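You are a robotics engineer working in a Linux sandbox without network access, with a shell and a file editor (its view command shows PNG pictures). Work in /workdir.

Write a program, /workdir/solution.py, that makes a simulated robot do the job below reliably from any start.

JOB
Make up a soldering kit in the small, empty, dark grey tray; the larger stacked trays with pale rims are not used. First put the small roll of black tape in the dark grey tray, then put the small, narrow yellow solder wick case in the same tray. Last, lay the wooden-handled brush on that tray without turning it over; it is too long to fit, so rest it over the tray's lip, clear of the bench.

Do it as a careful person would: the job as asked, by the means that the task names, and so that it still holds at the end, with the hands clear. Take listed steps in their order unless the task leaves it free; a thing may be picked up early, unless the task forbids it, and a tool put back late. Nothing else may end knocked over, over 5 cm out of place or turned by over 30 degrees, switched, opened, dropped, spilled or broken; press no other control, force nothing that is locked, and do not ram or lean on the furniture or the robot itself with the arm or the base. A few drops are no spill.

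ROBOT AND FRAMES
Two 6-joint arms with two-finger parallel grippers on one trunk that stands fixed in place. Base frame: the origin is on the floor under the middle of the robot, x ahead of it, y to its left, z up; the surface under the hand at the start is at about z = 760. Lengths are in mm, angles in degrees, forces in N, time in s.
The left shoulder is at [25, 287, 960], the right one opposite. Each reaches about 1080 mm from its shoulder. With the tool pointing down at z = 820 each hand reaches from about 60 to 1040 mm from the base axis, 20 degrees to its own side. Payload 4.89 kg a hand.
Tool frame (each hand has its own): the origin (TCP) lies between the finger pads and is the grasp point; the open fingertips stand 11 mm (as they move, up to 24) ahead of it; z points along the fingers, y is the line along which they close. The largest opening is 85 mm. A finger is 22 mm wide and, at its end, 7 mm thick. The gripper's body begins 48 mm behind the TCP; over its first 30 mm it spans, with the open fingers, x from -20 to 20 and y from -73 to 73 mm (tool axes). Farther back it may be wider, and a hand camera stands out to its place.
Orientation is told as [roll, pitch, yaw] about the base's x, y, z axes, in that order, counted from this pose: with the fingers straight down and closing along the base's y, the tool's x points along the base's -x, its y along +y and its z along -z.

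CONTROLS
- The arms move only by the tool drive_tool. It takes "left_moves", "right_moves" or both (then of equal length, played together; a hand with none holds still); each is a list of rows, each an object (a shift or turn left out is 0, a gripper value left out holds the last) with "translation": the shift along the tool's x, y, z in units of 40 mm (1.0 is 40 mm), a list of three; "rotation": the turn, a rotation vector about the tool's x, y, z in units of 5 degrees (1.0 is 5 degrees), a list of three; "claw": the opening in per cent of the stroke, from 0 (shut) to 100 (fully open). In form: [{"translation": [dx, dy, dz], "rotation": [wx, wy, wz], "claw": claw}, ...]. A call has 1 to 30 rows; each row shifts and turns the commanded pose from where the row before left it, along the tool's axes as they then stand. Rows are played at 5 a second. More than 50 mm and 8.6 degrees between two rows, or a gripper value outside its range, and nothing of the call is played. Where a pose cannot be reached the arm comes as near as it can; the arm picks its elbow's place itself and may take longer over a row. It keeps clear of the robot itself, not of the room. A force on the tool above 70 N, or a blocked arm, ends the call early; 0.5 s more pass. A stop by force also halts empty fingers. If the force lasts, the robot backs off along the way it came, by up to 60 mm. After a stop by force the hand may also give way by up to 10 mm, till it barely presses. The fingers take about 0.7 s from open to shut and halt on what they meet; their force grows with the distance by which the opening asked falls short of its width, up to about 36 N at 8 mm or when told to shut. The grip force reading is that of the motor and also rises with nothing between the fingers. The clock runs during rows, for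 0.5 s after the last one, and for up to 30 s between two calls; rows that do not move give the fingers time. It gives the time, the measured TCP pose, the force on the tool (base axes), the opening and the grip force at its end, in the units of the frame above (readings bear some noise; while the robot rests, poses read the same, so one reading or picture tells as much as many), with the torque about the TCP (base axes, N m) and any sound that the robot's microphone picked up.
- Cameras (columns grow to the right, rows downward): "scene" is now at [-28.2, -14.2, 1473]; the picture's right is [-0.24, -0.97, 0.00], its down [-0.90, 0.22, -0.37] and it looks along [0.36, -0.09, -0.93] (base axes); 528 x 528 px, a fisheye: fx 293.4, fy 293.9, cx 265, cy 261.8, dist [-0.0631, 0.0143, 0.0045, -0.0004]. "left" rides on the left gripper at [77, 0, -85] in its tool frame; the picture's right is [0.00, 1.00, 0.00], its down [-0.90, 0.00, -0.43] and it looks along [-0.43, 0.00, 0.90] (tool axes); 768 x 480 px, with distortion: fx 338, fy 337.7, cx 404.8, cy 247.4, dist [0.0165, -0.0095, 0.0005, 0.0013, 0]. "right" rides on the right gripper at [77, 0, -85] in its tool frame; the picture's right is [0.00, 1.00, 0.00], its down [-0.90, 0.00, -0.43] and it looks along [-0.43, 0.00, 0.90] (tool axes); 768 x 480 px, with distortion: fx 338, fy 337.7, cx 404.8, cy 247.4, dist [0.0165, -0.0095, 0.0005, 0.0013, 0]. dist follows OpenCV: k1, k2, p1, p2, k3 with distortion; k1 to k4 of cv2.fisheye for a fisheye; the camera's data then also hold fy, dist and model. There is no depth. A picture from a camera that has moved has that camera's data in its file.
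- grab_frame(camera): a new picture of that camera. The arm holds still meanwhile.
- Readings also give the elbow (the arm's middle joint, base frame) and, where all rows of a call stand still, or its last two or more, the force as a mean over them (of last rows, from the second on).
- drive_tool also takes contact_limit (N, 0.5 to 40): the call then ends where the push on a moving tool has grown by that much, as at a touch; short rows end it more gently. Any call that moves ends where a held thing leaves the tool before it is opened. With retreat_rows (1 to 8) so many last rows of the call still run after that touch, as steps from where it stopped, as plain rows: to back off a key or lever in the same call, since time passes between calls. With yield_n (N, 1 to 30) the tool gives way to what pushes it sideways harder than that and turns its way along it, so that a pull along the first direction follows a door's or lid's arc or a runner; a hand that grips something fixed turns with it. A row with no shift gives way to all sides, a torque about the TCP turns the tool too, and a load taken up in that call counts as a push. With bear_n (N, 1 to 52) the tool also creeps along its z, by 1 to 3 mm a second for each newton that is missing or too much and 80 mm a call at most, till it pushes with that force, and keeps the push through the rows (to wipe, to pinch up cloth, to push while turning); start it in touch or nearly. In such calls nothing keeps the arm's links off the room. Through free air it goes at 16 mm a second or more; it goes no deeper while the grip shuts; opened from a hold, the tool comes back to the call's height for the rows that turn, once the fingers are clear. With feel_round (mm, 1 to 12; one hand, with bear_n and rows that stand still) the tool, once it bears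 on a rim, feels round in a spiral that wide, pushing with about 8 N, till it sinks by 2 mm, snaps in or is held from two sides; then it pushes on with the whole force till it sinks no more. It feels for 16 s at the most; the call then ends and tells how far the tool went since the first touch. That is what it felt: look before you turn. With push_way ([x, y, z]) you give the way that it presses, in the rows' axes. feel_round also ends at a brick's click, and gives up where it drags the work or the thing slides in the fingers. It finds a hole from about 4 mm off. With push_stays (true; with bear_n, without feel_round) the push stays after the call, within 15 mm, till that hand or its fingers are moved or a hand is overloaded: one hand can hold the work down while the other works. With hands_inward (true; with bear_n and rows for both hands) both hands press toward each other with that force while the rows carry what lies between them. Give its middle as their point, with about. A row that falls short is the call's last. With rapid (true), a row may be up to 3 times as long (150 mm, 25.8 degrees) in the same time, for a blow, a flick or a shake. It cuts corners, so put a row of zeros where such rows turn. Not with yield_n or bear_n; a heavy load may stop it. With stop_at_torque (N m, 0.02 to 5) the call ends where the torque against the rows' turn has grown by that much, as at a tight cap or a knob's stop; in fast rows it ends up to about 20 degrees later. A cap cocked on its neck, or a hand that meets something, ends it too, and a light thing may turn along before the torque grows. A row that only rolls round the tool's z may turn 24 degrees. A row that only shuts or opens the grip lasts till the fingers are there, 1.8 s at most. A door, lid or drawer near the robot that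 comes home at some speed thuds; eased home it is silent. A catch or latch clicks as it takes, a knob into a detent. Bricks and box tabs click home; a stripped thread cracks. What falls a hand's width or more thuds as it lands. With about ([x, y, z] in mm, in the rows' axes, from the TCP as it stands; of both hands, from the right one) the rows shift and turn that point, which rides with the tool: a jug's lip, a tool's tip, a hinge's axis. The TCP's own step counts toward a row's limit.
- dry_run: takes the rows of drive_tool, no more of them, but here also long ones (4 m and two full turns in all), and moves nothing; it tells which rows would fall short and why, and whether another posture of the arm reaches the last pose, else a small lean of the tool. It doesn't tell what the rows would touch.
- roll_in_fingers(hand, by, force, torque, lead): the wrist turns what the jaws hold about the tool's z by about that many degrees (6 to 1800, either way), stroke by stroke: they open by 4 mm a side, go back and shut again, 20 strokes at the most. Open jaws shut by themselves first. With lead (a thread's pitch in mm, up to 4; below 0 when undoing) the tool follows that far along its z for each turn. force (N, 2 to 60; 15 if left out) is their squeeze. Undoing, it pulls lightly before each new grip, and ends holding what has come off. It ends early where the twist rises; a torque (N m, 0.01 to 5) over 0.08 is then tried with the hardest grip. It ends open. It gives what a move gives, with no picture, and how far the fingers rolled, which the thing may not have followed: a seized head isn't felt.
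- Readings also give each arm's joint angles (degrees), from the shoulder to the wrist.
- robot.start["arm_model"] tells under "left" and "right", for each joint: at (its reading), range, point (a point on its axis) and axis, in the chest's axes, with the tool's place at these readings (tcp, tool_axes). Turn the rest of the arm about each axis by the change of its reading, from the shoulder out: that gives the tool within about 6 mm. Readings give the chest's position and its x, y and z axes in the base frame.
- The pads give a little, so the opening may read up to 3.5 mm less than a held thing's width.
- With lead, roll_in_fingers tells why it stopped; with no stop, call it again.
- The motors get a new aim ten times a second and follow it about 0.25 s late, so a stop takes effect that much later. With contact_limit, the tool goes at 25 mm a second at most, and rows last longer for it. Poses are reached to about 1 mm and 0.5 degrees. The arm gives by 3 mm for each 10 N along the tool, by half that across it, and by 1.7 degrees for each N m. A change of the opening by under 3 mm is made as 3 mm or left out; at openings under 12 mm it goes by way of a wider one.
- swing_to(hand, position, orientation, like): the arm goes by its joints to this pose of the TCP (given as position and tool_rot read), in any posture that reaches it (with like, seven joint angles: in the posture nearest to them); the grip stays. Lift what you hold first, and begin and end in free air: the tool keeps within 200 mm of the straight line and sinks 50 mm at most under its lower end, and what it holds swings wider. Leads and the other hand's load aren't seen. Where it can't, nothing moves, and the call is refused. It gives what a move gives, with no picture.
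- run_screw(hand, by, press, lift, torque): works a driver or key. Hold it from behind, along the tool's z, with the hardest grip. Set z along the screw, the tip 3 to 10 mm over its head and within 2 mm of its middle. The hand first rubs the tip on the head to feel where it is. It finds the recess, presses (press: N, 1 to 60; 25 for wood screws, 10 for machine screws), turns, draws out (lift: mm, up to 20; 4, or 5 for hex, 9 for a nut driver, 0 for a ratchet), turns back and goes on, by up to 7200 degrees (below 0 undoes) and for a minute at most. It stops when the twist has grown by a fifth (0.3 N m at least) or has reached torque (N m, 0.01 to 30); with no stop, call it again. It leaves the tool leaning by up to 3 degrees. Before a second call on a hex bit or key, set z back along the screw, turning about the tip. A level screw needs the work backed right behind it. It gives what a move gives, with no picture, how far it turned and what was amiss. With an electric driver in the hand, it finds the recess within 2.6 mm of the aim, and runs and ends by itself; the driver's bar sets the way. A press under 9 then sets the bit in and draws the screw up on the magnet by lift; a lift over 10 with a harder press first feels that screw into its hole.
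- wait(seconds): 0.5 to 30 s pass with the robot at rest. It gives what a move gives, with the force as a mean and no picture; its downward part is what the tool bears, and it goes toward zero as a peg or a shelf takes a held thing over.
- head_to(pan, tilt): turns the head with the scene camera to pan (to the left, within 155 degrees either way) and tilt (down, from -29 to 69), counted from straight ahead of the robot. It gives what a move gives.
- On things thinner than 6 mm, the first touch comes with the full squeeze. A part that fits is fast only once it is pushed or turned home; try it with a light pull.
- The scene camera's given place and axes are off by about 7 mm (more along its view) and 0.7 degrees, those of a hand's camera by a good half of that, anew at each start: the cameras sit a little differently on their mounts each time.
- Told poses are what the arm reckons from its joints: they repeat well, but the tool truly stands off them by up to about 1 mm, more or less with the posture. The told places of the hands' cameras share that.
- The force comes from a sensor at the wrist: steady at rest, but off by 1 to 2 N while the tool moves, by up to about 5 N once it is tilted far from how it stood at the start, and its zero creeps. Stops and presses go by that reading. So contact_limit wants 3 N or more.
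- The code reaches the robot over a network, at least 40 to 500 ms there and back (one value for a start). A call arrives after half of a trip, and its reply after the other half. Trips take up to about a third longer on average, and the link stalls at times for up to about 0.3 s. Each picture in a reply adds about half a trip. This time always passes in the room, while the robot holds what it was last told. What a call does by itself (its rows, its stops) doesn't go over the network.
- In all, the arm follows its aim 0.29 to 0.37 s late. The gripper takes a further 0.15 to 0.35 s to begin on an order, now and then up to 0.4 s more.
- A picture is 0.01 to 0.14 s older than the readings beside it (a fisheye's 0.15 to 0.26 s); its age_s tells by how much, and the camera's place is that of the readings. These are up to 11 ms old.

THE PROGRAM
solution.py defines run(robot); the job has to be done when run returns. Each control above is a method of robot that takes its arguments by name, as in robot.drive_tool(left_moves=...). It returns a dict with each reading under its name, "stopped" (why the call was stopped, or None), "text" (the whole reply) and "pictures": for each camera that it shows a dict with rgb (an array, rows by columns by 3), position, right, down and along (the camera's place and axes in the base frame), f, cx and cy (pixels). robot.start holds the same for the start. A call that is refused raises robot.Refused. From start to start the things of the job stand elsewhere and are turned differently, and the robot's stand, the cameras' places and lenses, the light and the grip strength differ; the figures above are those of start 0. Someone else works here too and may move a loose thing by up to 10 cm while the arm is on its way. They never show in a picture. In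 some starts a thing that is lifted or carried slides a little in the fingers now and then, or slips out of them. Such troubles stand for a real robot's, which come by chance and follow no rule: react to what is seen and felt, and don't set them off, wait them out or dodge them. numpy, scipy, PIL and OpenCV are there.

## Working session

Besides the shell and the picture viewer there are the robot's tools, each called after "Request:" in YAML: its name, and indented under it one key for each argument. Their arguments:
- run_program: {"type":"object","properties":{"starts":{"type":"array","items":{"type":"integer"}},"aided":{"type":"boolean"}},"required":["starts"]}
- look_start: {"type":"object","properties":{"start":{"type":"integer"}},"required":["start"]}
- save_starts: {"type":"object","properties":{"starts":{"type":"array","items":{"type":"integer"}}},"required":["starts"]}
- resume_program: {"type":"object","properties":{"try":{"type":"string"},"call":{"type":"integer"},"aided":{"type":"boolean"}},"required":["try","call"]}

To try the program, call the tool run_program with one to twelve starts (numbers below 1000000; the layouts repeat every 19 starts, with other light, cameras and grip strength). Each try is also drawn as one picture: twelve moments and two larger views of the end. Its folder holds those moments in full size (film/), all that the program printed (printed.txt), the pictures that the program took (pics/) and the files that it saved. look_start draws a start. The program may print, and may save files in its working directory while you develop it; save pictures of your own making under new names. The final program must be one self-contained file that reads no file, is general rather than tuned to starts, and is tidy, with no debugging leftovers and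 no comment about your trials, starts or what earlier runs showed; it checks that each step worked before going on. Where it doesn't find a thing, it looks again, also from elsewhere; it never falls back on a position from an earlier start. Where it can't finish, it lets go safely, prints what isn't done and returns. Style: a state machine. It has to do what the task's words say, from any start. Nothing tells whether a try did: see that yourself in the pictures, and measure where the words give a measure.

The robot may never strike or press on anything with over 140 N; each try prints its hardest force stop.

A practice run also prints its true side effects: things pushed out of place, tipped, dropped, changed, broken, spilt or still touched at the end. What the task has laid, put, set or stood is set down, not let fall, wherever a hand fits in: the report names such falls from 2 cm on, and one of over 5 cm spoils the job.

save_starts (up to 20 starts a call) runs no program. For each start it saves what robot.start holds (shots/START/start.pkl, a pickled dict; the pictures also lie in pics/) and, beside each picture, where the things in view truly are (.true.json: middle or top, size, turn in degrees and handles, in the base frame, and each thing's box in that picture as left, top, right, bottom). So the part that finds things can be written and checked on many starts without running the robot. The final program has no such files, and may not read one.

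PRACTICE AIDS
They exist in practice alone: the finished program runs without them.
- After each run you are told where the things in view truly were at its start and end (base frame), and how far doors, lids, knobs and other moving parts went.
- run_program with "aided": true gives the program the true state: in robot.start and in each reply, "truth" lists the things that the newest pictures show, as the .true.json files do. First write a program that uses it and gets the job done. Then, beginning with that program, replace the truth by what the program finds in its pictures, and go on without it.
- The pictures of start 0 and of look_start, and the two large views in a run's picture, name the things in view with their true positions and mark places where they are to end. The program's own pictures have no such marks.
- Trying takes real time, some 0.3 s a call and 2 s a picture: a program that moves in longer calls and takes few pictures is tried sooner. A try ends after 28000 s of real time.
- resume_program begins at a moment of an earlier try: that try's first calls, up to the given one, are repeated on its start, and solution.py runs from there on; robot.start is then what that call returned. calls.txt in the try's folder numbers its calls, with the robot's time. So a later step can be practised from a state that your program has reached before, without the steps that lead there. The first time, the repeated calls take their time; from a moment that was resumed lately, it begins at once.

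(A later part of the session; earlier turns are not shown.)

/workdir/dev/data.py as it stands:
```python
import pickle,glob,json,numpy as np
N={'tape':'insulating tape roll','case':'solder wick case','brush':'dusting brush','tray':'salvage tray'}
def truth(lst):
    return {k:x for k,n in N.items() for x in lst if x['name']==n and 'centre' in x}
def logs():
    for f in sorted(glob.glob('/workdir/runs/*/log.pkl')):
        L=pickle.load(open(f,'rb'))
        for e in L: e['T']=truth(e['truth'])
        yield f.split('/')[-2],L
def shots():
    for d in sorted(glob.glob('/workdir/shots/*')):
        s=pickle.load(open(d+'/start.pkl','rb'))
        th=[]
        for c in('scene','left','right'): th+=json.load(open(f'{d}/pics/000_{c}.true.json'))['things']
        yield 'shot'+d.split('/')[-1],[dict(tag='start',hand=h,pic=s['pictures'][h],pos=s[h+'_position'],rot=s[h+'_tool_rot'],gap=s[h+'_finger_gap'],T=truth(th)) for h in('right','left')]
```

```bash
cd /workdir; cat dev/kit.py | sed -n 1,480p
```

```text
"""Make up the soldering kit: the tape, then the wick case, go in the dark tray; the brush is laid across its lip.

Things are found by fitting their outlines to the hand cameras' pictures, laid flat on the bench.
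A state machine then takes, carries and sets down one thing after the other, and checks every step.
"""
import itertools
from collections import Counter
from dataclasses import dataclass, replace
from enum import Enum, auto

import cv2
import numpy as np
from scipy.spatial.transform import Rotation

BENCH_Z = 760.0
TRAY_FLOOR_Z = BENCH_Z + 4
TRAY_LIP_Z = BENCH_Z + 16
HOVER_Z = BENCH_Z + 180
WORK_AREA = ((540, 0), (290, 640))        # middle and half size of the part of the bench that is searched
LOOKOUTS = ((450, -300, 1100), (450, 300, 1100), (500, -20, 1100), (560, -330, 1020), (520, 250, 1020),
            (380, -150, 1020), (380, 150, 1020), (600, -80, 1020), (400, -420, 1020), (420, 430, 1020))
PARKING = {"left": (280, 480, 1100), "right": (280, -480, 1100)}

FULL_GAP = 85.0
FINGERS_DOWN = np.diag([-1.0, 1.0, -1.0])
LOW_CARRY_Z = BENCH_Z + 36                # of a carried thing's underside, where the way is clear
HIGH_CARRY_Z = BENCH_Z + 62               # and where it leads over clutter
MOST_TRIES = 8                            # for each thing


# ---------------------------------------------------------------- geometry

def wrap(angle, period=360.0):
    return (angle + period / 2) % period - period / 2


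def turn(points, angle):
    """Turn points (..., 2) about the origin by an angle, or an array of angles, in degrees."""
    points = np.asarray(points, float)
    cos, sin = np.cos(np.radians(angle)), np.sin(np.radians(angle))
    x, y = points[..., 0], points[..., 1]
    return np.stack([cos * x - sin * y, sin * x + cos * y], -1)


def bearing(xy):
    """The hand's yaw at which its camera, over this place, is on the robot's side."""
    return float(np.degrees(np.arctan2(xy[1], xy[0])))


def handy_yaw(xy, yaw):
    """Of the two yaws along a line, the one nearer to the bearing."""
    return bearing(xy) + wrap(yaw - bearing(xy), 180)


def tool_axes(rpy):
    return Rotation.from_euler("xyz", rpy, degrees=True).as_matrix() @ FINGERS_DOWN


def tip_reach(gap):
    """How far the fingertips stand ahead of the TCP at this opening."""
    return float(np.interp(gap, [0, 20, 30, 42, 55, 70, 85], [23.5, 23.6, 23.2, 21.8, 19.5, 15.8, 10.4]))


def grid(*axes):
    return np.array(list(itertools.product(*axes)), float)


def box(length, width):
    return np.array([[1, -1], [1, 1], [-1, 1], [-1, -1]]) * [length / 2, width / 2]


def disc(diameter):
    return turn([diameter / 2, 0], np.arange(0, 360, 22.5))


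def mirrored(*profile):
    return [(x, -y) for x, y in profile] + list(reversed(profile))


def wheel_heights(points):
    """The heights of an upright wheel's lower and upper rim over the points of its outline."""
    radius = points[:, 0].max()
    rise = np.sqrt(np.clip(radius ** 2 - points[:, 0] ** 2, 0, None))
    return radius - rise, radius + rise


@dataclass(frozen=True)
class Spot:
    """A place and a heading, the level it lies on, and how well an outline in a picture bears them out."""
    xy: np.ndarray
    yaw: float
    level: float = BENCH_Z
    outline: "Outline" = None
    match: float = 0.0
    seen: float = 0.0

    def to_base(self, local):
        return self.xy + turn(local, self.yaw)

    def to_local(self, xy):
        return turn(np.asarray(xy) - self.xy, -self.yaw)

    def distance(self, other):
        return float(np.linalg.norm(self.xy - other.xy))


# ------------------------------------------------------------------ things

class Outline:
    """A thing's patches as seen from above, and how they stand out from their ground.

    heights: of the edges that face the camera and of those that face away, or a function that gives them by point
    period: the turn after which it looks the same (0: round)
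    shade, contrast: the map in which its edges show, and by how much
    match: the least share of the outline that has to lie on such edges
    dark, yellow: how dark it is at least, and the range of its yellowness
    bare: how much it counts that the ground around it is bare
    """

    def __init__(self, patches, heights, period, shade, contrast, match, dark=-9.0, yellow=(-9.0, 9.0), bare=0.0):
        self.patches = [np.array(patch, float) for patch in patches]
        self.period, self.shade, self.contrast = period, shade, contrast
        self.match, self.dark, self.yellow, self.bare = match, dark, yellow, bare
        self.corners = np.vstack(self.patches)
        self.length, self.width = np.ptp(self.corners, axis=0)
        points, normals = [], []
        for patch in self.patches:
            for start, end in zip(patch, np.roll(patch, -1, 0)):
                length = np.linalg.norm(end - start)
                count = int(np.ceil(1.3 * np.sqrt(length)))
                points += [start + (end - start) * (i + 1) / (count + 1) for i in range(count)]
                normals += [turn(end - start, -90) / length] * count
        self.points, self.normals = np.array(points), np.array(normals)
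        self.heights = heights(self.points) if callable(heights) else heights
        self.sides = np.round(np.arctan2(self.normals[:, 1], self.normals[:, 0]) / (np.pi / 2)).astype(int) % 4


@dataclass(frozen=True)
class Thing:
    name: str
    height: float
    width: float                          # between the fingers
    on_bench: Outline
    on_tray: Outline = None
    rest_z: float = TRAY_FLOOR_Z          # of its underside, once it is in place


WOOD_AND_BRISTLES = [mirrored((-77, 3.5), (-70, 8.3), (-60, 9), (7, 7.3)), mirrored((54, 9.5), (76, 11.5))]
TRAY_INSIDE = np.array([124.0, 84.0])

TRAY = Thing("the dark grey tray", 16, 90,
             Outline([box(128.5, 88.5)], (0, 15), 180, "dark", 0.5, match=0.66, dark=0.8, yellow=(-0.4, 0.15)))
TAPE = Thing("the tape", 16, 35.5,
             Outline([disc(35.5)], (0, 16), 0, "dark", 0.6, match=0.82, dark=1.0, yellow=(-0.25, 0.25), bare=0.3),
             Outline([disc(35.5)], (0, 16), 0, "dark", 0.25, match=0.64, dark=0.2))
CASE = Thing("the solder wick case", 8, 10.3,
             Outline([box(48, 10)], (0, 8), 180, "unblue", 0.2, match=0.81, yellow=(0.08, 9), bare=0.6),
             Outline([box(46, 9)], (8, 8), 180, "red", 0.25, match=0.78, yellow=(0.12, 9)))
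BRUSH = Thing("the brush", 12, 18.0,
              Outline(WOOD_AND_BRISTLES, (8, 8), 360, "yellow", 0.15, match=0.72, yellow=(0.25, 9), bare=0.2),
              Outline(WOOD_AND_BRISTLES, (8, 8), 360, "yellow", 0.15, match=0.7, yellow=(0.2, 9)), TRAY_LIP_Z - 1)
KIT = (TAPE, CASE, BRUSH)
TAPE_ON_EDGE = Outline([box(35, 16)], wheel_heights, 180, "dark", 0.4, match=0.9, dark=0.5, yellow=(-0.25, 0.25))


# ------------------------------------------------------------------ vision

def read_at(image, xy):
    """Bilinear samples of an image at points (rows, columns, 2); NaN outside it."""
    xy = xy.astype(np.float32)
    return cv2.remap(image, xy[..., 0], xy[..., 1], cv2.INTER_LINEAR, borderValue=(np.nan,) * 4)


def round_kernel(size):
    return cv2.getStructuringElement(cv2.MORPH_ELLIPSE, (size, size))


def distance_from(mask):
    return cv2.distanceTransform(np.uint8(~mask), cv2.DIST_L2, 3).clip(0, 100)


def best_of(spots):
    return max(filter(None, spots), key=lambda spot: spot.match + 0.3 * spot.seen, default=None)


class Camera:
    """A hand camera: its lens, and its mount in the tool frame as checked against the fingertips."""

    def __init__(self, picture, position, rpy):
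        tool = tool_axes(rpy)
        self.lens = picture
        self.axes = self.axes_of(picture) @ tool
        self.told_place = tool.T @ (np.asarray(picture["position"]) - position)
        self.shift = np.zeros(3)
        self.checked = False
        self.brightest = 0.0

    @staticmethod
    def axes_of(picture):
        return np.array([picture["right"], picture["down"], picture["along"]], float)

    def pixels(self, rays):
        """Pixels of rays given in the camera's axes."""
        depth = np.maximum(rays[..., 2], 1e-3)
        x, y = (np.clip(rays[..., i] / depth, -1.8, 1.8) for i in (0, 1))
        k1, k2, p1, p2, k3 = self.lens["dist"]
        r2 = x * x + y * y
        radial = 1 + r2 * (k1 + r2 * (k2 + r2 * k3))
        u = x * radial + 2 * p1 * x * y + p2 * (r2 + 2 * x * x)
        v = y * radial + 2 * p2 * x * y + p1 * (r2 + 2 * y * y)
        return np.stack([u * self.lens["f"] + self.lens["cx"], v * self.lens["fy"] + self.lens["cy"]], -1)

    def tool_pixels(self, points, shift):
        return self.pixels((points - self.told_place - shift) @ self.axes.T)

    def check_mount(self, picture):
        """Find the camera's shift on its mount that lays the open pads' edges on those in the pictures so far."""
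        grey = picture["rgb"].mean(2)
        self.brightest = np.maximum(self.brightest, grey / (np.percentile(grey, 75) + 1)).clip(0, 1)
        grey = cv2.GaussianBlur(self.brightest.astype(np.float32), (0, 0), 1.0)
        inner, tip = FULL_GAP / 2, tip_reach(FULL_GAP)
        edges = [((10.3, inner + 1, tip - 0.8), (10.3, inner + 6, tip - 0.8), (0.6, 0, 0.8)),
                 ((11, inner + 7.4, tip - 3), (11, inner + 7.4, tip - 10), (0, 1, 0)),
                 ((8, inner, tip), (-7, inner, tip), (0, -1, 0)),
                 ((-11, inner, tip - 4), (-11, inner, tip - 20), (0, -1, 0))]
        points = np.concatenate([np.linspace(a, b, 8) * [1, side, 1] for side in (1, -1) for a, b, _ in edges])
        normals = np.repeat([np.multiply(n, [1, side, 1]) for side in (1, -1) for _, _, n in edges], 8, axis=0)
        shift = np.zeros(3)
        for step, count in ((1.0, 12), (0.5, 3), (0.2, 3)):
            span = step * np.arange(-count, count + 1)
            shifts = (shift + grid(span, span, span))[:, None]
            reach = max(step, 0.6) * normals
            steps = (read_at(grey, self.tool_pixels(points + reach, shifts))
                     - read_at(grey, self.tool_pixels(points - reach, shifts)))
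            best = np.argmax(np.nan_to_num(steps).mean(1))
            shift = shifts[best, 0]
        if np.mean(steps[best] > 0.15) > 0.8:
            self.shift, self.checked = shift, True

    def gripper_mask(self, shape, gap):
        """The pixels that the gripper covers at this opening."""
        inner, tip = gap / 2, tip_reach(gap)
        pad = grid((-12, 12), (inner - 0.7, inner + 8.5), (tip + 1, tip - 39))
        back = grid((-9, 9), (inner + 14,), (tip - 10,)), grid((-14, 14), (inner + 22,), (tip - 40,))
        links = grid((-20, 20), (inner - 2, inner + 32), (tip - 40,)), grid((-20, 20), (inner / 2, 78), (-45,))
        mask = np.zeros(shape, np.uint8)
        for side in (1, -1):
            for part in (np.vstack([pad, *back]), np.vstack(links)):
                corners = self.tool_pixels(part * [1, side, 1], self.shift).astype(np.int32)
                cv2.fillConvexPoly(mask, cv2.convexHull(corners), 1)
        mask[-8:] = 1
        return mask > 0


class View:
    """One picture of a hand camera, with the gripper blanked out."""

    def __init__(self, camera, picture, gap):
        self.camera = camera
        self.axes = camera.axes_of(picture)
        self.origin = np.asarray(picture["position"]) + self.axes.T @ camera.axes @ camera.shift
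        self.rgb = picture["rgb"].astype(np.float32)
        self.rgb[camera.gripper_mask(self.rgb.shape[:2], gap)] = np.nan


class Plan:
    """A view laid flat on a level plane, at a millimetre a pixel; columns run along x, rows along y."""

    def __init__(self, view, middle, half, level=BENCH_Z, within=None):
        self.level, self.corner = level, np.round(np.subtract(middle, half))
        self.eye, self.eye_height = view.origin[:2], view.origin[2] - level
        xs, ys = np.meshgrid(*(c + np.arange(2 * h + 1) for c, h in zip(self.corner, np.broadcast_to(half, 2))))
        rays = (np.stack([xs, ys, np.full_like(xs, level)], -1) - view.origin) @ view.axes.T
        rgb = read_at(view.rgb, view.camera.pixels(rays.astype(np.float32)))
        self.hidden = np.isnan(rgb[..., 0])
        if within is not None:
            self.hidden |= ~self.covered(within, 0)
        shown = rgb[~self.hidden][::7]
        ground = np.percentile(shown, 70, axis=0) if len(shown) else np.full(3, 128.0)
        rgb[self.hidden] = ground
        self.log = np.log((cv2.GaussianBlur(rgb, (0, 0), 0.6) + 8) / (ground + 8)).astype(np.float32)

    def shade(self, name):
        """A map that is high on a thing and low on its ground, and NaN where the view is hidden."""
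        red, green, blue = cv2.split(self.log)
        if name == "dark":
            shade = -(red + green + blue) / 3
        elif name == "yellow":
            shade = (red + green) / 2 - blue
        elif name == "red":
            shade = red
        else:
            shade = cv2.morphologyEx(-blue, cv2.MORPH_CLOSE, round_kernel(11))
        return np.where(self.hidden, np.float32(np.nan), shade)

    def cast(self, xy, height):
        """The pixels at which points at a height above the plane show."""
        scale = self.eye_height / (self.eye_height - np.asarray(height, float))
        return self.eye + (xy - self.eye) * scale[..., None] - self.corner

    def covered(self, corners, *heights):
        """The pixels covered by a convex body with these corners at these heights."""
        mask = np.zeros(self.hidden.shape, np.uint8)
        pixels = np.vstack([self.cast(corners, height) for height in heights])
        cv2.fillConvexPoly(mask, cv2.convexHull(np.round(pixels).astype(np.int32)), 1)
        return mask > 0

    def hide(self, thing, spot, margin):
        """Blank out a thing that lies, or is held, at this spot."""
        bottom = spot.level - self.level
        body = self.covered(spot.to_base(thing.on_bench.corners), bottom, bottom + thing.height)
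        self.hidden |= cv2.dilate(np.uint8(body), round_kernel(2 * margin + 1)) > 0
        self.log[self.hidden] = 0

    def beside_edges(self, outline, shade, poses, offsets):
        """For each pose (x, y, yaw), the shade at these distances outside each point of the outline."""
        points = poses[:, None, :2] + turn(outline.points, poses[:, 2:])
        normals = turn(outline.normals, poses[:, 2:])
        facing = np.sum(normals * (self.eye - points), -1) > 0
        pixels = self.cast(points, np.where(facing, *outline.heights))
        return [read_at(shade, pixels + offset * normals) for offset in offsets]

    def fit(self, outline, guess, shade):
        """Slide and turn the outline from a guess till it lies on the edges; each of its four sides counts alike."""
        pose = np.array([*guess.xy, guess.yaw])
        on_side = np.eye(4)[outline.sides]
        for step in (np.clip(outline.width / 15, 2, 4), 1.5, 0.75, 0.3):
            twists = np.degrees(step / (outline.length / 2)) * np.arange(-2, 3) if outline.period else [0]
            moves = grid(step * np.arange(-4, 5), step * np.arange(-3, 4), twists)
            poses = pose + np.column_stack([turn(moves[:, :2], pose[2]), moves[:, 2]])
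            inner, outer = self.beside_edges(outline, shade, poses, np.array([-1, 1]) * max(step, 1.0))
            steps = np.arcsinh((inner - outer) / outline.contrast).clip(-0.5, 2.5)
            sides = np.nan_to_num(steps) @ on_side / (~np.isnan(steps) @ on_side + 2)
            pose = poses[np.argmax(sides.mean(1) - 0.01 * np.linalg.norm(poses[:, :2] - guess.xy, axis=1))]
        reach = 2 if outline.length < 100 else 3.5
        inner, outer = self.beside_edges(outline, shade, pose[None], (-reach, reach + 0.5))
        steps = np.clip((inner - outer)[0] / outline.contrast, 0, 1)
        seen = ~np.isnan(steps)
        sides = [steps[seen & (outline.sides == side)] for side in range(4)]
        sides = [side.mean() for side in sides if len(side) > 3] or [0.0]
        return Spot(pose[:2], pose[2], self.level, outline, (np.mean(sides) + np.min(sides)) / 2, seen.mean())

    def guesses(self, outline, shade, count=8):
        """The places and turns, on a coarse grid, at which most of the outline lies on edges."""
        cell = 2 if outline.length < 100 else 3
        pad = int(outline.length / cell)
        rows, columns = shade[::cell, ::cell].shape
        places = self.corner + cell * np.stack(np.meshgrid(np.arange(columns), np.arange(rows)), -1)
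        footprint = np.minimum(*(read_at(shade, self.cast(places, np.mean(height))) for height in outline.heights))
        footprint = np.pad(footprint / outline.contrast, pad, constant_values=np.nan)

        def shifted(offset):
            column, row = pad + np.round(offset / cell).astype(int)
            return footprint[row:row + rows, column:column + columns]

        yaws, scores = np.arange(0, outline.period or 1, 7.5), []
        for yaw in yaws:
            sides = np.zeros((4, rows, columns), np.float32)
            reaches = turn(outline.normals, yaw) * (cell + 1.5)
            for point, reach, side in zip(turn(outline.points, yaw), reaches, outline.sides):
                sides[side] += np.fmin(np.fmax(shifted(point - reach) - shifted(point + reach), 0), 1)
            sides /= np.bincount(outline.sides)[:, None, None]
            scores.append((sides.mean(0) + sides.min(0)) / 2)
        best, which = cv2.blur(np.max(scores, 0), (3, 3)), np.argmax(scores, 0)
        for _ in range(count):
            _, peak, _, (column, row) = cv2.minMaxLoc(best)
            if peak < 0.25:
                break
            cv2.circle(best, (column, row), int(outline.length / 3 / cell), 0, -1)
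            yield Spot(places[row, column], float(yaws[which[row, column]]))

    def likeness(self, outline, spot):
        """From 0 to 1: whether the patch is as dark and as yellow as it should be, with bare ground around it."""
        pose = np.array([[*spot.xy, spot.yaw]])
        values = []
        for name in ("dark", "yellow"):
            inner, outer = (v[~np.isnan(v)] for v in self.beside_edges(outline, self.shade(name), pose, (-3, 7)))
            if not (len(inner) and len(outer)):
                return 0.0
            values.append((np.median(inner) - np.median(outer), outer))
        (dark, outer_dark), (yellow, outer_yellow) = values
        if dark < outline.dark or not outline.yellow[0] <= yellow <= outline.yellow[1]:
            return 0.0
        return 1 - outline.bare * np.mean((np.abs(outer_dark) > 0.55) | (np.abs(outer_yellow) > 0.2))

    def search(self, outline, slack=0.0, least_seen=0.85):
        """The spot at which the outline and its colours match best; None if they match nowhere."""
        shade = self.shade(outline.shade)
        spots = [self.fit(outline, guess, shade) for guess in self.guesses(outline, shade)]
        spots = [replace(spot, match=spot.match * self.likeness(outline, spot))
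                 for spot in spots if spot.seen >= least_seen and spot.match >= outline.match - slack]
        return best_of(spot for spot in spots if spot.match >= outline.match - slack)

    def follow(self, outline, *guesses):
        """The outline near where it is expected, even if partly hidden or in shadow; None if it isn't there."""
        shade = self.shade(outline.shade)
        spots = [self.fit(outline, guess, shade) for guess in guesses]
        return best_of(spot for spot in spots if spot.match >= outline.match - 0.1 and spot.seen >= 0.3)

    def room(self):
        """Each pixel's distance from the nearest sharp edge, as of clutter on the bench; specks don't count."""
        log = cv2.GaussianBlur(self.log, (0, 0), 1.0)
        slope = np.hypot(cv2.Sobel(log, -1, 1, 0), cv2.Sobel(log, -1, 0, 1)).max(2) / 8
        edges = (slope > 0.05) & (cv2.dilate(np.uint8(self.hidden), round_kernel(5)) == 0)
        _, labels, boxes, _ = cv2.connectedComponentsWithStats(np.uint8(edges))
        return distance_from(edges & (boxes[:, 2:4].max(1) > 13)[labels])


# ------------------------------------------------------------------- hands

class Blocked(Exception):
    """A move through free air was stopped."""


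class Hand:
    """One arm with its gripper and its camera; the fingers always point down."""

    def __init__(self, robot, side):
        self.robot, self.side = robot, side
        self.load = None
        self.read(robot.start)
        self.camera = Camera(robot.start["pictures"][side], self.position, self.rpy)
        self.view_of(robot.start["pictures"][side])

    def read(self, reply):
        self.position = np.array(reply[f"{self.side}_position"], float)
        self.rpy = np.array(reply[f"{self.side}_tool_rot"], float)
        self.gap = reply[f"{self.side}_finger_gap"]
        self.spot, self.z = Spot(self.position[:2], self.rpy[2]), self.position[2]

    def view_of(self, picture):
        if self.gap > FULL_GAP - 1 and not self.camera.checked:
            self.camera.check_mount(picture)
        return View(self.camera, picture, self.gap)

    def look(self):
        return self.view_of(self.robot.grab_frame(camera=self.side)["pictures"][self.side])

    def play(self, rows, **options):
        """Play the rows, and note a load that is lost on the way; gives the reason for any other stop."""
        for first in range(0, len(rows), 30):
            reply = self.robot.drive_tool(**{f"{self.side}_moves": rows[first:first + 30]}, **options)
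            self.read(reply)
            slipped = "left the tool" in (reply["stopped"] or "")
            if slipped or (self.load and self.gap < 0.55 * self.load.width):
                self.load = None
                return None
            if reply["stopped"]:
                return reply["stopped"]
        return None

    def rows_to(self, spot, z, weights, **extra):
        """Rows along the straight line to a pose, each as long as its weight."""
        shift, twist = np.array([*spot.xy, z]) - self.position, np.array([0, 0, spot.yaw]) - self.rpy
        shares = np.cumsum([0, *weights]) / np.sum(weights)
        axes = [tool_axes(self.rpy + twist * share) for share in shares]
        return [{"translation": (before.T @ shift * share / 40).tolist(),
                 "rotation": (Rotation.from_matrix(before.T @ after).as_rotvec(degrees=True) / 5).tolist(), **extra}
                for before, after, share in zip(axes, axes[1:], np.diff(shares))]

    def rows_needed(self, spot, z, stride):
        return max(np.linalg.norm([*spot.xy, z] - self.position) / stride, abs(spot.yaw - self.spot.yaw) / 8, 1)

    def move(self, spot, z, gap=None):
        """Go straight to a pose through free air, easing in and out."""
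        needed = self.rows_needed(spot, z, 25 if self.load else 40)
        weights = [0.4, *[1] * int(np.ceil(needed - 1)), 0.5, 0.15]
        claw = {} if gap is None else {"claw": 100 * gap / FULL_GAP}
        stopped = self.play(self.rows_to(spot, z, weights, **claw))
        if stopped:
            raise Blocked(stopped)

    def feel_to(self, spot, z, gently=False):
        """Go straight to a pose by feel; whether the hand got there without meeting anything."""
        stride, limit = (0.8, 3) if gently else (4, 5)
        rows = self.rows_to(spot, z, [1] * int(np.ceil(self.rows_needed(spot, z, stride))))
        return self.play(rows, contact_limit=limit) is None

    def touch_down(self, spot, z):
        """Lower the load till it rests, which it should with the TCP at this height; whether it touched anything."""
```

```bash
cd /workdir; cat dev/kit.py | sed -n 480,960p
```

```text
        """Lower the load till it rests, which it should with the TCP at this height; whether it touched anything."""
        if not self.feel_to(spot, z + 14):
            return True
        return self.load is not None and not self.feel_to(spot, z - 8, gently=True)

    def rise(self, z):
        if self.z < z - 5:
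            self.move(self.spot, z)

    def shut_on(self, thing):
        """Shut the fingers; whether what stops them is as wide as the thing."""
        self.play([{"claw": 0}])
        self.load = thing if 0.65 * thing.width < self.gap < thing.width + 5 else None
        return self.load is not None

    def open_to(self, gap):
        self.load = None
        self.play([{"claw": 100 * gap / FULL_GAP}])

    def park(self):
        *xy, z = PARKING[self.side]
        place = Spot(np.array(xy, float), 0.0)
        if self.spot.distance(place) > 10:
            self.rise(HOVER_Z)
            self.move(place, z, FULL_GAP)


# --------------------------------------------------------------------- job

class State(Enum):
    SURVEY = auto()
    SEARCH = auto()
    INSPECT = auto()
    LOCATE = auto()
    TIP_OVER = auto()
    REACH = auto()
    GRIP = auto()
    CARRY = auto()
    SET_DOWN = auto()
    PUT_BACK = auto()
    FINISH = auto()
    END = auto()


class Job:
    """The state machine: each state is the method of its name, which gives the next state."""

    def __init__(self, robot):
        self.robot = robot
        self.hands = {side: Hand(robot, side) for side in ("left", "right")}
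        self.hand = self.hands["right"]
        self.thing = TRAY                 # what is being looked for or handled
        self.spots = {}                   # where each thing was last seen
        self.cluttered = np.ones(2 * np.flip(WORK_AREA[1]) + 1, bool)    # wherever no bare bench has been seen
        self.done = {}                    # the things that are in place, with their spots in the tray's frame
        self.laid = {}                    # likewise, things that were set down by touch but not yet seen there
        self.tries = Counter()
        self.lookouts = []                # still to be tried in this search
        self.slack = 0.0                  # by how much a match may fall short in this search
        self.grasp = self.opening = None  # the hand's spot and gap for taking the thing
        self.balked = []                  # grasps at which the fingers met something
        self.in_hand = None               # the held thing in the hand's frame, its level counted from the TCP
        self.approaches = 0               # to the tray, with the thing that is held
        self.trouble = None

    def run(self):
        state = State.SURVEY
        while state is not State.END:
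            try:
                state = getattr(self, state.name.lower())()
            except (Blocked, self.robot.Refused) as error:
                state = State.END if state is State.FINISH else self.give_up(f"a move failed: {error}")
        for thing in KIT:
            print(f"{thing.name}: {'in place' if thing in self.done else 'NOT DONE'}")
        if self.trouble:
            print(f"stopped early: {self.trouble}")

    # States

    def survey(self):
        """Look over the bench with both hands."""
        views = []
        for side, (*xy, z) in (("left", LOOKOUTS[1]), ("right", LOOKOUTS[0])):
            self.hands[side].move(Spot(np.array(xy, float), 0.0), z, FULL_GAP)
            views.append(self.hands[side].look())
        plans = [Plan(view, *WORK_AREA) for view in views]
        for thing in (TRAY, *KIT):
            self.spots[thing] = best_of(plan.search(thing.on_bench) for plan in plans)
        for view in views:
            self.map_clutter(view)
        self.use("right")
        return self.turn_to(TRAY)

    def search(self):
        """Look for a missing thing from the next lookout; a weak match counts only near where it was last seen."""
        if not self.lookouts:
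            return self.give_up(f"{self.thing.name} was not found")
        (*xy, z), self.slack = self.lookouts.pop(0)
        if abs(xy[1]) > 160:
            self.use("left" if xy[1] > 0 else "right")
        self.hand.move(Spot(np.array(xy, float), 0.0), z, FULL_GAP)
        spot = self.spots[self.thing]
        area = (spot.xy, 170) if spot and self.slack else WORK_AREA
        if not self.sight(self.hand.look(), *area):
            return State.SEARCH
        return State.INSPECT if self.thing is TRAY else State.LOCATE

    def inspect(self):
        """Look into the tray, and go on with the first thing that isn't in its place."""
        for twist in (0, 45, -45):
            view = self.hover(twist)
            if view is None:
                return State.SEARCH
            self.check_contents(view)
            self.map_clutter(view)
            if not self.laid:
                break
        self.done.update(self.laid)
        self.laid.clear()
        missing = [thing for thing in KIT if thing not in self.done]
        return self.turn_to(missing[0]) if missing else State.FINISH

    def locate(self):
        """Pin the thing down from close above, and choose a grasp with room for the fingers."""
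        if self.tries[self.thing] >= MOST_TRIES:
            return self.give_up(f"{self.thing.name} could not be put in its place")
        self.use(self.side_for(self.spots[self.thing]))
        view = self.hover()
        if view is None:
            return State.SEARCH
        self.tries[self.thing] += 1
        if self.spots[self.thing].outline is TAPE_ON_EDGE:
            return State.TIP_OVER
        self.map_clutter(view)
        self.grasp, self.opening = self.choose_grasp(view)
        return State.REACH

    def tip_over(self):
        """The tape stands on its edge: ease it over with the shut fingers, away from the tray's wall."""
        hand, spot = self.hand, self.spots[TAPE]
        way = max((1, -1), key=lambda way: self.room_to_wall(spot, spot.to_base([0, 40 * way])))
        yaw, z = handy_yaw(spot.xy, spot.yaw + 90), BENCH_Z + 29 + tip_reach(0)
        before, after = (Spot(spot.to_base([0, way * across]), yaw) for across in (-27, -2))
        hand.move(before, HOVER_Z, 0)
        if hand.feel_to(before, z):
            hand.feel_to(after, z, gently=True)
        hand.rise(HOVER_Z)
        return self.turn_to(TRAY)

    def reach(self):
        """Bring the open fingers down round the thing, with a last look on the way."""
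        hand, thing, spot = self.hand, self.thing, self.spots[self.thing]
        highest = spot.level + tip_reach(thing.width) + thing.height / 2 + 0.3
        z = min(spot.level, TRAY_FLOOR_Z + 4) + tip_reach(thing.width) + 1.3
        hand.move(self.grasp, HOVER_Z, self.opening)
        if hand.feel_to(self.grasp, highest + 23):
            seen = self.plan_for(hand.look(), thing, spot.xy, 110, spot.level).follow(spot.outline, spot)
            if seen and seen.distance(spot) < 7:
                self.spots[thing], self.grasp = seen, replace(self.grasp, xy=self.grasp.xy + seen.xy - spot.xy)
            elif self.tries[thing] <= 2:
                return self.start_over("is not seen where it was")
            if hand.feel_to(self.grasp, highest + 15) and hand.feel_to(self.grasp, highest + 2):
                hand.feel_to(self.grasp, z, gently=True)
        if hand.z > highest:
            self.balked.append(self.grasp)
            return self.start_over("was not reached: the hand met something")
        return State.GRIP

    def grip(self):
        """Shut the fingers on the thing and lift it."""
        hand, thing, spot = self.hand, self.thing, self.spots[self.thing]
        if not hand.shut_on(thing):
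            return self.start_over("was not between the fingers")
        along = hand.spot.to_local(spot.xy)[0]
        facing = 0.0 if abs(wrap(spot.yaw - hand.spot.yaw)) < 90 else 180.0
        self.in_hand, self.approaches = Spot(np.array([along, 0.0]), facing, spot.level - hand.z), 0
        hand.rise(LOW_CARRY_Z - self.in_hand.level)
        return State.CARRY if hand.load else self.slipped()

    def carry(self):
        """Bring the thing over its place, and follow the tray if it stands elsewhere by now."""
        self.approaches += 1
        self.carry_to(self.aim())
        if not self.hand.load:
            return self.slipped()
        if not self.check_aim() or self.approaches > 6:
            return State.PUT_BACK
        return State.SET_DOWN if self.aim().distance(self.hand.spot) < 10 else State.CARRY

    def set_down(self):
        """Lower the thing till it rests, and let go only if that is over its place."""
        hand, thing, aim = self.hand, self.thing, self.aim()
        z = thing.rest_z - self.in_hand.level
        hand.move(aim, hand.z)
        touched = hand.load and hand.touch_down(aim, z)
        if not hand.load:
            return self.slipped()
        tray_seen = self.check_aim()
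        on_target = self.aim().distance(hand.spot) < 3 + 3 * self.approaches
        at_height = -5 < hand.z - z < 8.5
        if not (touched and on_target and (tray_seen and at_height or self.approaches > 2)):
            return State.CARRY
        if at_height:
            self.laid[thing] = self.slot(thing)
        self.spots[thing] = replace(self.held_spot(), level=thing.rest_z)
        self.let_go()
        return self.turn_to(TRAY)

    def put_back(self):
        """Set the held thing down where it was taken."""
        self.carry_to(self.grasp)
        if not self.hand.load:
            return State.FINISH if self.trouble else self.slipped()
        self.hand.touch_down(self.grasp, self.spots[self.thing].level - self.in_hand.level)
        self.let_go()
        return State.FINISH if self.trouble else self.turn_to(TRAY)

    def finish(self):
        """Take the hands clear."""
        if self.hand.load:
            self.hand.touch_down(self.hand.spot, BENCH_Z - self.in_hand.level)
            self.let_go()
        for hand in self.hands.values():
            hand.park()
        return State.END

    # Transitions

    def turn_to(self, thing):
        """Begin with a thing at the spot where it was last seen, with a fresh list of lookouts to fall back on."""
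        self.thing, self.slack, spot = thing, 0.0, self.spots[thing]
        nearest = sorted(LOOKOUTS, key=lambda lookout: np.linalg.norm(lookout[:2] - spot.xy)) if spot else LOOKOUTS
        self.lookouts = [(lookout, slack) for slack in (0.0, 0.15) for lookout in nearest]
        if spot is None:
            return State.SEARCH
        return State.INSPECT if thing is TRAY else State.LOCATE

    def start_over(self, what):
        """Draw the empty hand back and look again; a thing that lies on the tray may be in its place already."""
        print(f"{self.thing.name} {what}; looking again")
        if self.hand.gap < self.opening - 3:
            self.hand.open_to(self.opening)
        self.hand.rise(HOVER_Z)
        return self.turn_to(self.thing if self.spots[self.thing].level == BENCH_Z else TRAY)

    def slipped(self):
        self.spots[self.thing] = replace(self.held_spot(), level=BENCH_Z)
        return self.start_over("slipped out of the fingers")

    def give_up(self, why):
        first, self.trouble = self.trouble is None, why
        return State.PUT_BACK if first and self.hand.load else State.FINISH

    # Looking

    def use(self, side):
        self.hand = self.hands[side]
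        self.hands["left" if side == "right" else "right"].park()

    def side_for(self, spot):
        """The hand at work, unless the thing or the tray lies too far on the other side."""
        ys = np.array([spot.xy[1], self.spots[TRAY].xy[1]])
        if np.all(ys < 150 if self.hand.side == "right" else ys > -150):
            return self.hand.side
        return "left" if ys.sum() > 0 else "right"

    def hover(self, twist=0.0):
        """A view from close above the thing, whose spot it corrects; None if it isn't to be seen there."""
        for _ in range(3):
            spot = self.spots[self.thing]
            yaw = bearing(spot.xy) + twist if twist or self.thing in (TRAY, TAPE) else handy_yaw(spot.xy, spot.yaw)
            self.hand.move(Spot(spot.xy, yaw), HOVER_Z, FULL_GAP)
            view = self.hand.look()
            if not self.sight(view, spot.xy, 190, least_seen=0.5):
                return None
            if self.spots[self.thing].distance(spot) < 30:
                return view
        return None

    def sight(self, view, middle, half, least_seen=0.85):
        """Look for the thing at hand, and note its spot; whether it was found."""
        thing = self.thing
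        spot = self.find(view, thing, middle, half, least_seen)
        if spot:
            self.note(thing, spot)
        return spot is not None

    def find(self, view, thing, middle, half, least_seen=0.85):
        """The thing's spot on the bench or, once it has been handled, on the tray."""
        spot = None
        if self.tries[thing]:
            if thing is TAPE and thing not in self.done:
                spot = Plan(view, self.spots[TAPE].xy, 150).search(TAPE_ON_EDGE)
            spot = spot or self.on_tray(view, thing)
        return spot or self.plan_for(view, thing, middle, half).search(thing.on_bench, self.slack, least_seen)

    def plan_for(self, view, thing, middle, half, level=BENCH_Z):
        """A plan in which the tray doesn't run into a small thing that lies beside it."""
        plan = Plan(view, middle, half, level)
        if thing in (TAPE, CASE) and level == BENCH_Z:
            plan.hide(TRAY, self.spots[TRAY], 3)
        return plan

    def note(self, thing, spot):
        before = self.spots[thing]
        if thing is TRAY and before:
            spot = replace(spot, yaw=before.yaw + wrap(spot.yaw - before.yaw, 180))
        self.spots[thing] = spot

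    def on_tray(self, view, thing):
        """The thing's spot if it lies in or on the tray."""
        tray = self.spots[TRAY]
        if thing is BRUSH:
            spot = Plan(view, tray.xy, 160, thing.rest_z).search(thing.on_tray, self.slack)
            return spot if spot and np.all(np.abs(tray.to_local(spot.xy)) < TRAY_INSIDE / 2 + 3) else None
        inside = tray.to_base(box(*(TRAY_INSIDE - 2)))
        return Plan(view, tray.xy, 90, thing.rest_z, inside).search(thing.on_tray, self.slack, least_seen=0.55)

    def check_contents(self, view):
        """Note which of the things handled so far are seen in their places, or clearly seen to be out of them."""
        tray = self.spots[TRAY]
        for thing in filter(self.tries.get, KIT):
            spot = self.find(view, thing, tray.xy, 190)
            if spot is None or (thing in self.done and spot.match < 0.9):
                continue
            self.laid.pop(thing, None)
            self.spots[thing] = spot
            local = Spot(tray.to_local(spot.xy), spot.yaw - tray.yaw, spot.level)
            if self.in_place(thing, local):
                self.done[thing] = local
            else:
                self.done.pop(thing, None)

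    def check_aim(self):
        """Measure the held thing and the tray under it once more; whether the tray was seen."""
        view, thing, held, tray = self.hand.look(), self.thing, self.held_spot(), self.spots[TRAY]
        if thing is not CASE:             # the pads hide most of the case
            span = int(thing.on_tray.length // 20) * 8
            guesses = [replace(held, xy=held.to_base([along, 0])) for along in range(-span, span + 1, 8)]
            seen = Plan(view, held.xy, 150, held.level).follow(thing.on_tray, *guesses)
            if seen and abs(self.hand.spot.to_local(seen.xy)[1]) < 4:
                self.in_hand = replace(self.in_hand, xy=self.hand.spot.to_local(seen.xy) * [1, 0])
        plan = Plan(view, tray.xy, 190)
        plan.hide(thing, self.held_spot(), 4)
        seen = plan.follow(TRAY.on_bench, tray) or plan.search(TRAY.on_bench, least_seen=0.4)
        if seen:
            self.note(TRAY, seen)
        return seen is not None

    def map_clutter(self, view):
        """Note where the view shows anything but the bare bench and the low things of the job."""
        plan = Plan(view, *WORK_AREA)
        shown = ~plan.hidden
        for thing, spot in self.spots.items():
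            if spot:
                plan.hide(thing, spot, 10)
        self.cluttered[shown] = ((plan.room() < 1) | (plan.shade("dark") > 0.7))[shown]

    # Planning

    def choose_grasp(self, view):
        """The hand's spot and opening that leave the fingers the most room."""
        thing, spot = self.thing, self.spots[self.thing]
        plan = Plan(view, spot.xy, 110, spot.level)
        plan.hide(thing, spot, 5)
        room = plan.room()
        if thing is TAPE:
            yaws = [(bearing(spot.xy) + twist, abs(twist) / 300) for twist in range(-90, 90, 15)]
            options = [(Spot(spot.xy + turn([along, 0], yaw), yaw), extra + abs(along) / 4)
                       for yaw, extra in yaws for along in (0, -4, 4)]
        else:
            yaw = handy_yaw(spot.xy, spot.yaw)
            farthest = 18 if thing is CASE else 42
            options = [(Spot(spot.to_base([along, 0]), yaw), abs(along) / 30 + (along / 25) ** 2)
                       for along in range(-farthest, farthest + 1, 6)]

        def cost(grasp, extra, opening):
            across = np.linspace(thing.width / 2 + 3, opening / 2 + 14, 8)
            points = grasp.to_base(grid(np.linspace(-11, 11, 7), [*across, *-across]))
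            free = read_at(room, plan.cast(points, 0)[None])[0]
            from_wall = self.room_to_wall(spot, points)
            balked = sum(grasp.distance(old) < 5 and abs(wrap(grasp.yaw - old.yaw, 180)) < 20 for old in self.balked)
            return np.mean(np.clip(5 - np.fmin(free, from_wall), 0, None) ** 2) + extra + 5 * balked

        choices = [(grasp, extra + tightness, thing.width + spare)
                   for grasp, extra in options for spare, tightness in ((19, 0.0), (10, 0.25), (6, 1.5))]
        grasp, _, opening = min(choices, key=lambda choice: cost(*choice))
        return grasp, opening

    def room_to_wall(self, spot, points):
        """The points' distance from the tray's wall; below zero if they are on its other side than the spot."""
        def outside(xy):
            return np.max(np.abs(self.spots[TRAY].to_local(xy)) - TRAY_INSIDE / 2 - 1.5, axis=-1)

        return np.sign(outside(spot.xy)) * outside(points) - 1.5

    def slot(self, thing):
        """The thing's place in the tray's frame: tape and case share one half, the brush bridges the other."""
        if thing is TAPE:
            return Spot(np.array([25.0, 19.0]), 90.0)
        along, across = self.done[TAPE].xy
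        if thing is CASE:
            return Spot(np.array([-28 * np.sign(along), (16 if abs(along) > 19 else -18) * np.sign(across)]), 0.0)
        return Spot(np.array([0.0, -np.clip(38 - abs(across), 18, 28) * np.sign(across)]), 0.0)

    def in_place(self, thing, local):
        """Whether a thing at this spot in the tray's frame may stay there."""
        if local.level != thing.rest_z:
            return False
        corners = local.to_base(thing.on_bench.corners)
        if thing is BRUSH:
            over_both_lips = min(corners[:, 0].max(), -corners[:, 0].min()) > TRAY_INSIDE[0] / 2 + 4
            return over_both_lips and np.abs(corners[:, 1]).max() < TRAY_INSIDE[1] / 2 + 3
        inside = np.all(np.abs(corners) < TRAY_INSIDE / 2 + 3)
        return inside and (thing is CASE or abs(local.xy[1]) > 10)

    def aim(self):
        """The hand's spot that puts the held thing over its place."""
        tray, slot = self.spots[TRAY], self.slot(self.thing)
        xy = tray.to_base(slot.xy)
        yaw = self.hand.spot.yaw + wrap(tray.yaw + slot.yaw - self.hand.spot.yaw, 180)
        if abs(yaw - bearing(xy)) > 100:
            yaw = handy_yaw(xy, yaw)
        return Spot(xy - turn(self.in_hand.xy, yaw), yaw)

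    def held_spot(self):
        hand = self.hand
        return Spot(hand.spot.to_base(self.in_hand.xy), hand.spot.yaw + self.in_hand.yaw,
                    hand.z + self.in_hand.level)

    def way_is_clear(self, goal):
        """Whether the fingers and their load pass over no clutter on the straight way to the goal."""
        cluttered = self.cluttered.copy()
        before_bench = np.flatnonzero(cluttered[:, :WORK_AREA[1][0] - 50].mean(0) > 0.8)
        cluttered[:, :before_bench.max(initial=0) + 6] = False
        start, shares = self.hand.spot, np.linspace(0, 1, 50)[:, None]
        body = np.vstack([self.in_hand.to_base(self.thing.on_bench.points), box(22, self.thing.width + 28)])
        sweep = turn(body, start.yaw + shares * (goal.yaw - start.yaw))
        sweep += (start.xy + shares * (goal.xy - start.xy))[:, None]
        return bool(np.all(read_at(distance_from(cluttered), sweep - np.subtract(*WORK_AREA)) > 10))

    # Moving

    def carry_to(self, goal):
        z = (LOW_CARRY_Z if self.way_is_clear(goal) else HIGH_CARRY_Z) - self.in_hand.level
        self.hand.rise(z)
        if self.hand.load:
            self.hand.move(goal, z)

    def let_go(self):
        self.hand.open_to(self.hand.gap + 8)
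        self.hand.move(self.hand.spot, self.hand.z + 45)
        self.hand.rise(HOVER_Z)


def run(robot):
    Job(robot).run()
```

View /workdir/runs/013_start6106/film.png

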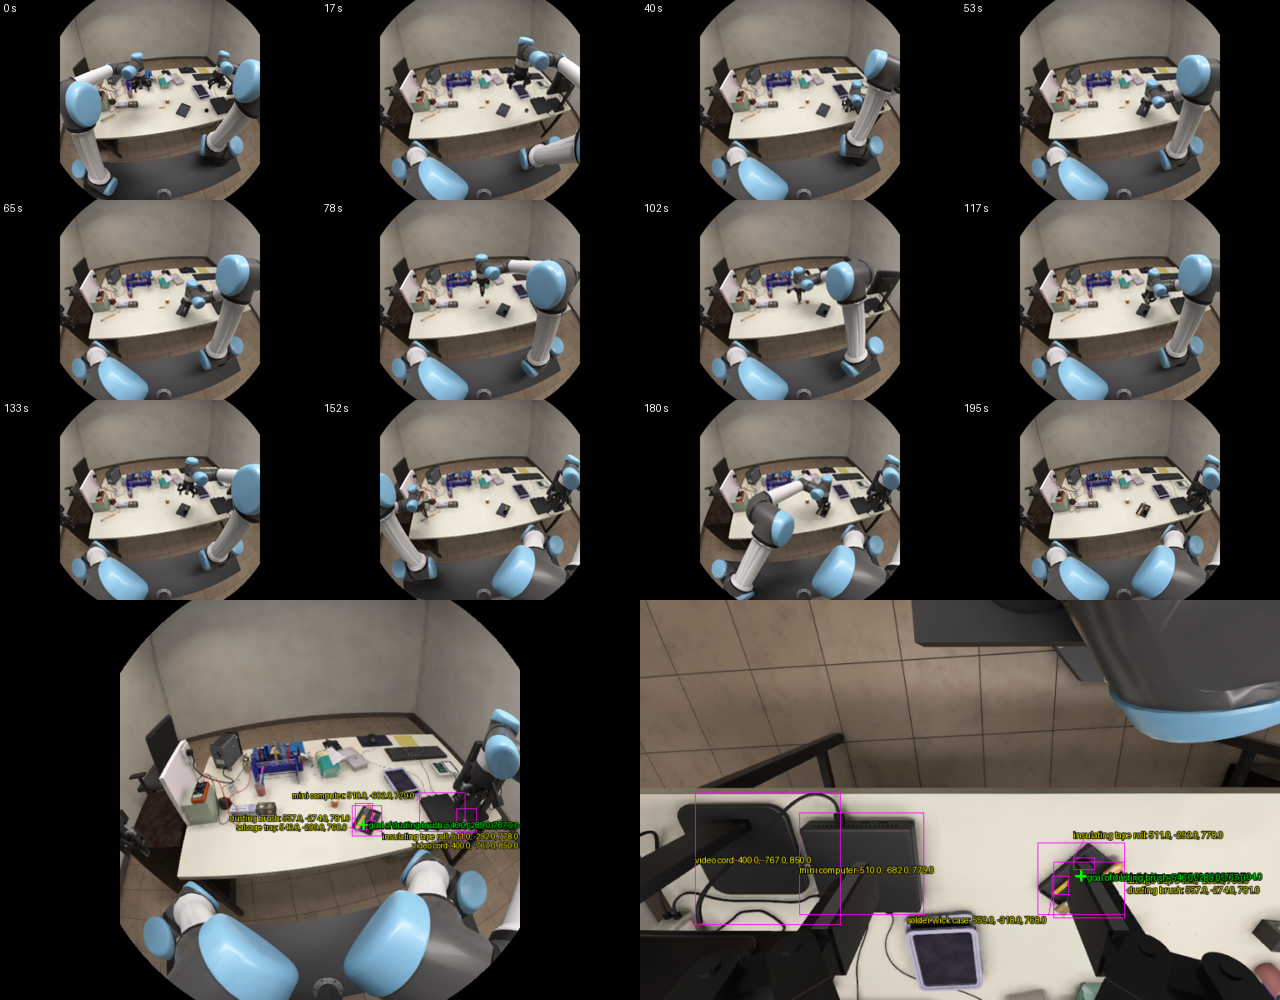

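```bash
cd /workdir; cat dev/mont.py; python dev/mont.py runs/013_start6106 17 26 31 34 39 46
```

```text
import sys,glob,os
from PIL import Image,ImageDraw
def mont(files,out,cols=3,scale=.66):
    w,h=int(768*scale),int(480*scale)
    W=Image.new('RGB',(w*cols,h*((len(files)+cols-1)//cols)))
    for i,f in enumerate(files):
        im=Image.open(f).convert('RGB').resize((w,h),Image.LANCZOS)
        ImageDraw.Draw(im).text((4,4),'/'.join(f.split('/')[-3::2]),fill=(255,0,0))
        W.paste(im,(w*(i%cols),h*(i//cols)))
    W.save(out)
if __name__=='__main__':
    d=sys.argv[1]
    fs=[glob.glob(f'{d}/pics/{int(n):03d}_*.png')[0] for n in sys.argv[2:]] or sorted(glob.glob(d+'/pics/*.png'))[3:]
    mont(fs,'/workdir/dev/z.png',cols=3 if len(fs)<19 else 4,scale=.66 if len(fs)<19 else .5)
```

View /workdir/dev/z.png

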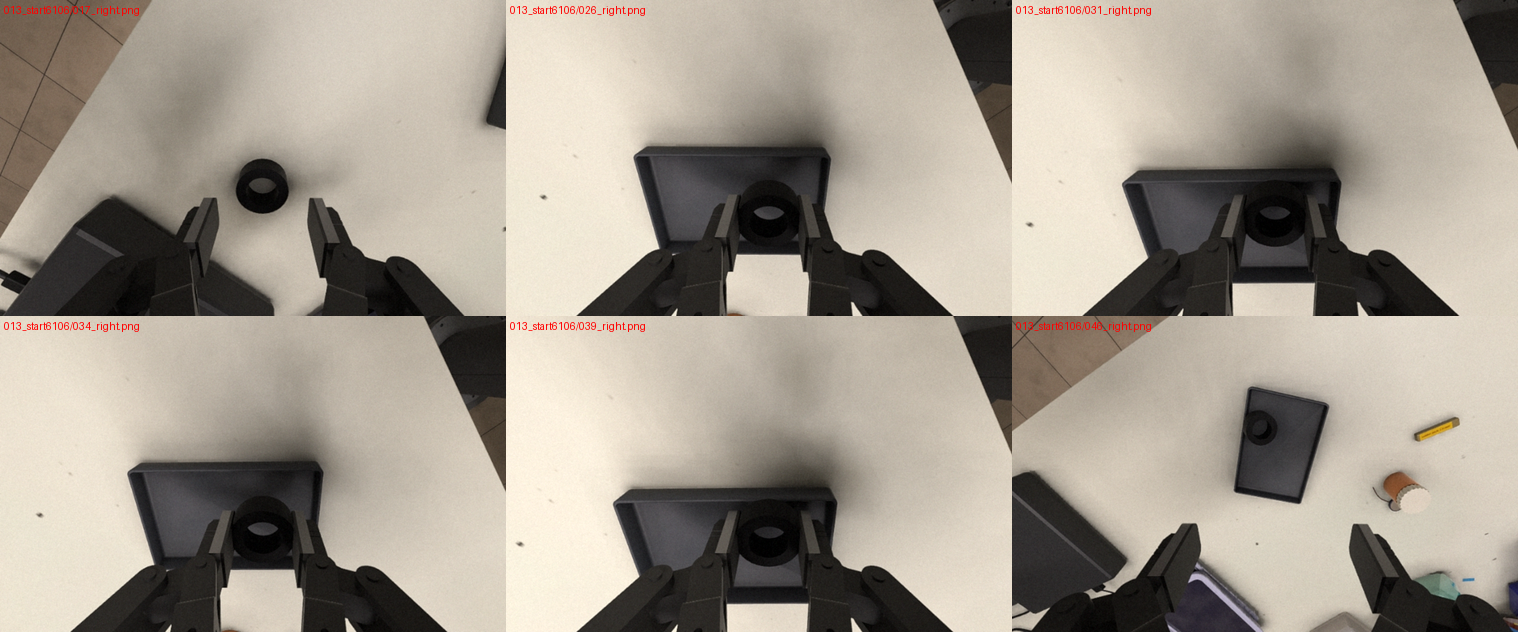

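```bash
cd /workdir/dev; cat tail.py; cat tr.py; cat kit.py tail.py > ../solution.py; cat ../runs/013_start6106/pics/031_right.json; cat ../runs/013_start6106/pics/039_right.json
```

```text
# ---- development wrapper
import pickle as _pickle, time as _time, traceback as _tb
_NAMES = {'insulating tape roll': 'tape', 'solder wick case': 'case', 'dusting brush': 'brush', 'salvage tray': 'tray'}


class _Logged:
    def __init__(self, robot):
        self.robot, self.start, self.Refused, self.log, self.state = robot, robot.start, robot.Refused, [], ''

    def __getattr__(self, name):
        def call(**kw):
            reply = getattr(self.robot, name)(**kw)
            self.log.append((name, kw, reply, self.state))
            return reply
        return call


def run(robot):
    logged = _Logged(robot)
    job = Job(logged)
    trace = open('trace.txt', 'w')
    for state in State:
        name = state.name.lower()
        if hasattr(job, name):
            def traced(method=getattr(job, name), name=name):
                logged.state = name
                t0 = _time.process_time()
                result = method()
                h, s = job.hand, job.spots.get(job.thing)
                print(len(logged.log), name, '->', result.name, job.thing.name[4:9], h.side[0], h.position, h.spot.yaw, 'gap', h.gap,
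                      s and ('spot', s.xy.round(1).tolist(), round(float(s.yaw)), round(float(s.level)), round(float(s.match), 2), round(float(s.seen), 2)),
                      job.in_hand and h.load and ('held', job.in_hand.xy.round(1)[0].item()), 'cal', h.camera.checked,
                      'cpu %.1f' % (_time.process_time() - t0), file=trace, flush=True)
                return result
            setattr(job, name, traced)
    try:
        job.run()
    finally:
        _pickle.dump((dict(robot.start), logged.log), open('replies.pkl', 'wb'))
import sys,pickle,re,numpy as np
from data import truth
from kit import turn,wrap
d=sys.argv[1]; lo=int(sys.argv[2]) if len(sys.argv)>2 else 0; hi=int(sys.argv[3]) if len(sys.argv)>3 else 999
start,log=pickle.load(open(f'/workdir/runs/{d}/replies.pkl','rb'))
prev=0; known={}
for line in open(f'/workdir/runs/{d}/trace.txt'):
    n=int(line.split()[0]); extra=[]
    for name,kw,rep,state in log[prev:n]:
        if name=='grab_frame':
            T=truth(rep.get('truth',[]))
            for k,t in T.items():
                key=(tuple(t['centre']),t['yaw'],t['tilt'])
                if known.get(k)!=key:
                    known[k]=key; tr=T.get('tray')
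                    loc=turn(np.subtract(t['centre'][:2],tr['centre'][:2]),-tr['yaw']).round().astype(int).tolist() if tr else ''
                    extra.append(f"{k} {[int(c) for c in t['centre']]} y{t['yaw']:.0f} t{t['tilt']} L{loc}")
        elif rep['stopped']:
            h='left' if 'left_moves' in kw else 'right'
            extra.append(f"STOP z{rep[h+'_position'][2]:.0f} F{np.round(rep[h+'_wrist_force']).astype(int).tolist()}")
    prev=n
    if lo<=n<=hi and 'search -> SEARCH' not in line:
        l=re.sub(r" cal (True|False) cpu .*\n","",line); l=re.sub(r"(?<=\d\d)\.\d?\b","",l); l=re.sub(r"\s+"," ",l).replace("'spot', ","").replace(' None','')
        print(l,'||',' ; '.join(extra))
{"position": [459.6, -352.0, 885.7], "right": [-0.7608, 0.649, 0.0], "down": [0.5853, 0.6863, 0.4318], "along": [0.2802, 0.3285, -0.902], "f": 338.0, "cx": 404.8, "cy": 247.4, "fy": 337.7, "dist": [0.0165, -0.0095, 0.0005, 0.0013, 0], "model": "radial", "age_s": 0.048}{"position": [459.4, -352.6, 882.3], "right": [-0.761, 0.6488, -0.0002], "down": [0.5851, 0.6863, 0.4319], "along": [0.2804, 0.3286, -0.9019], "f": 338.0, "cx": 404.8, "cy": 247.4, "fy": 337.7, "dist": [0.0165, -0.0095, 0.0005, 0.0013, 0], "model": "radial", "age_s": 0.042}
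```

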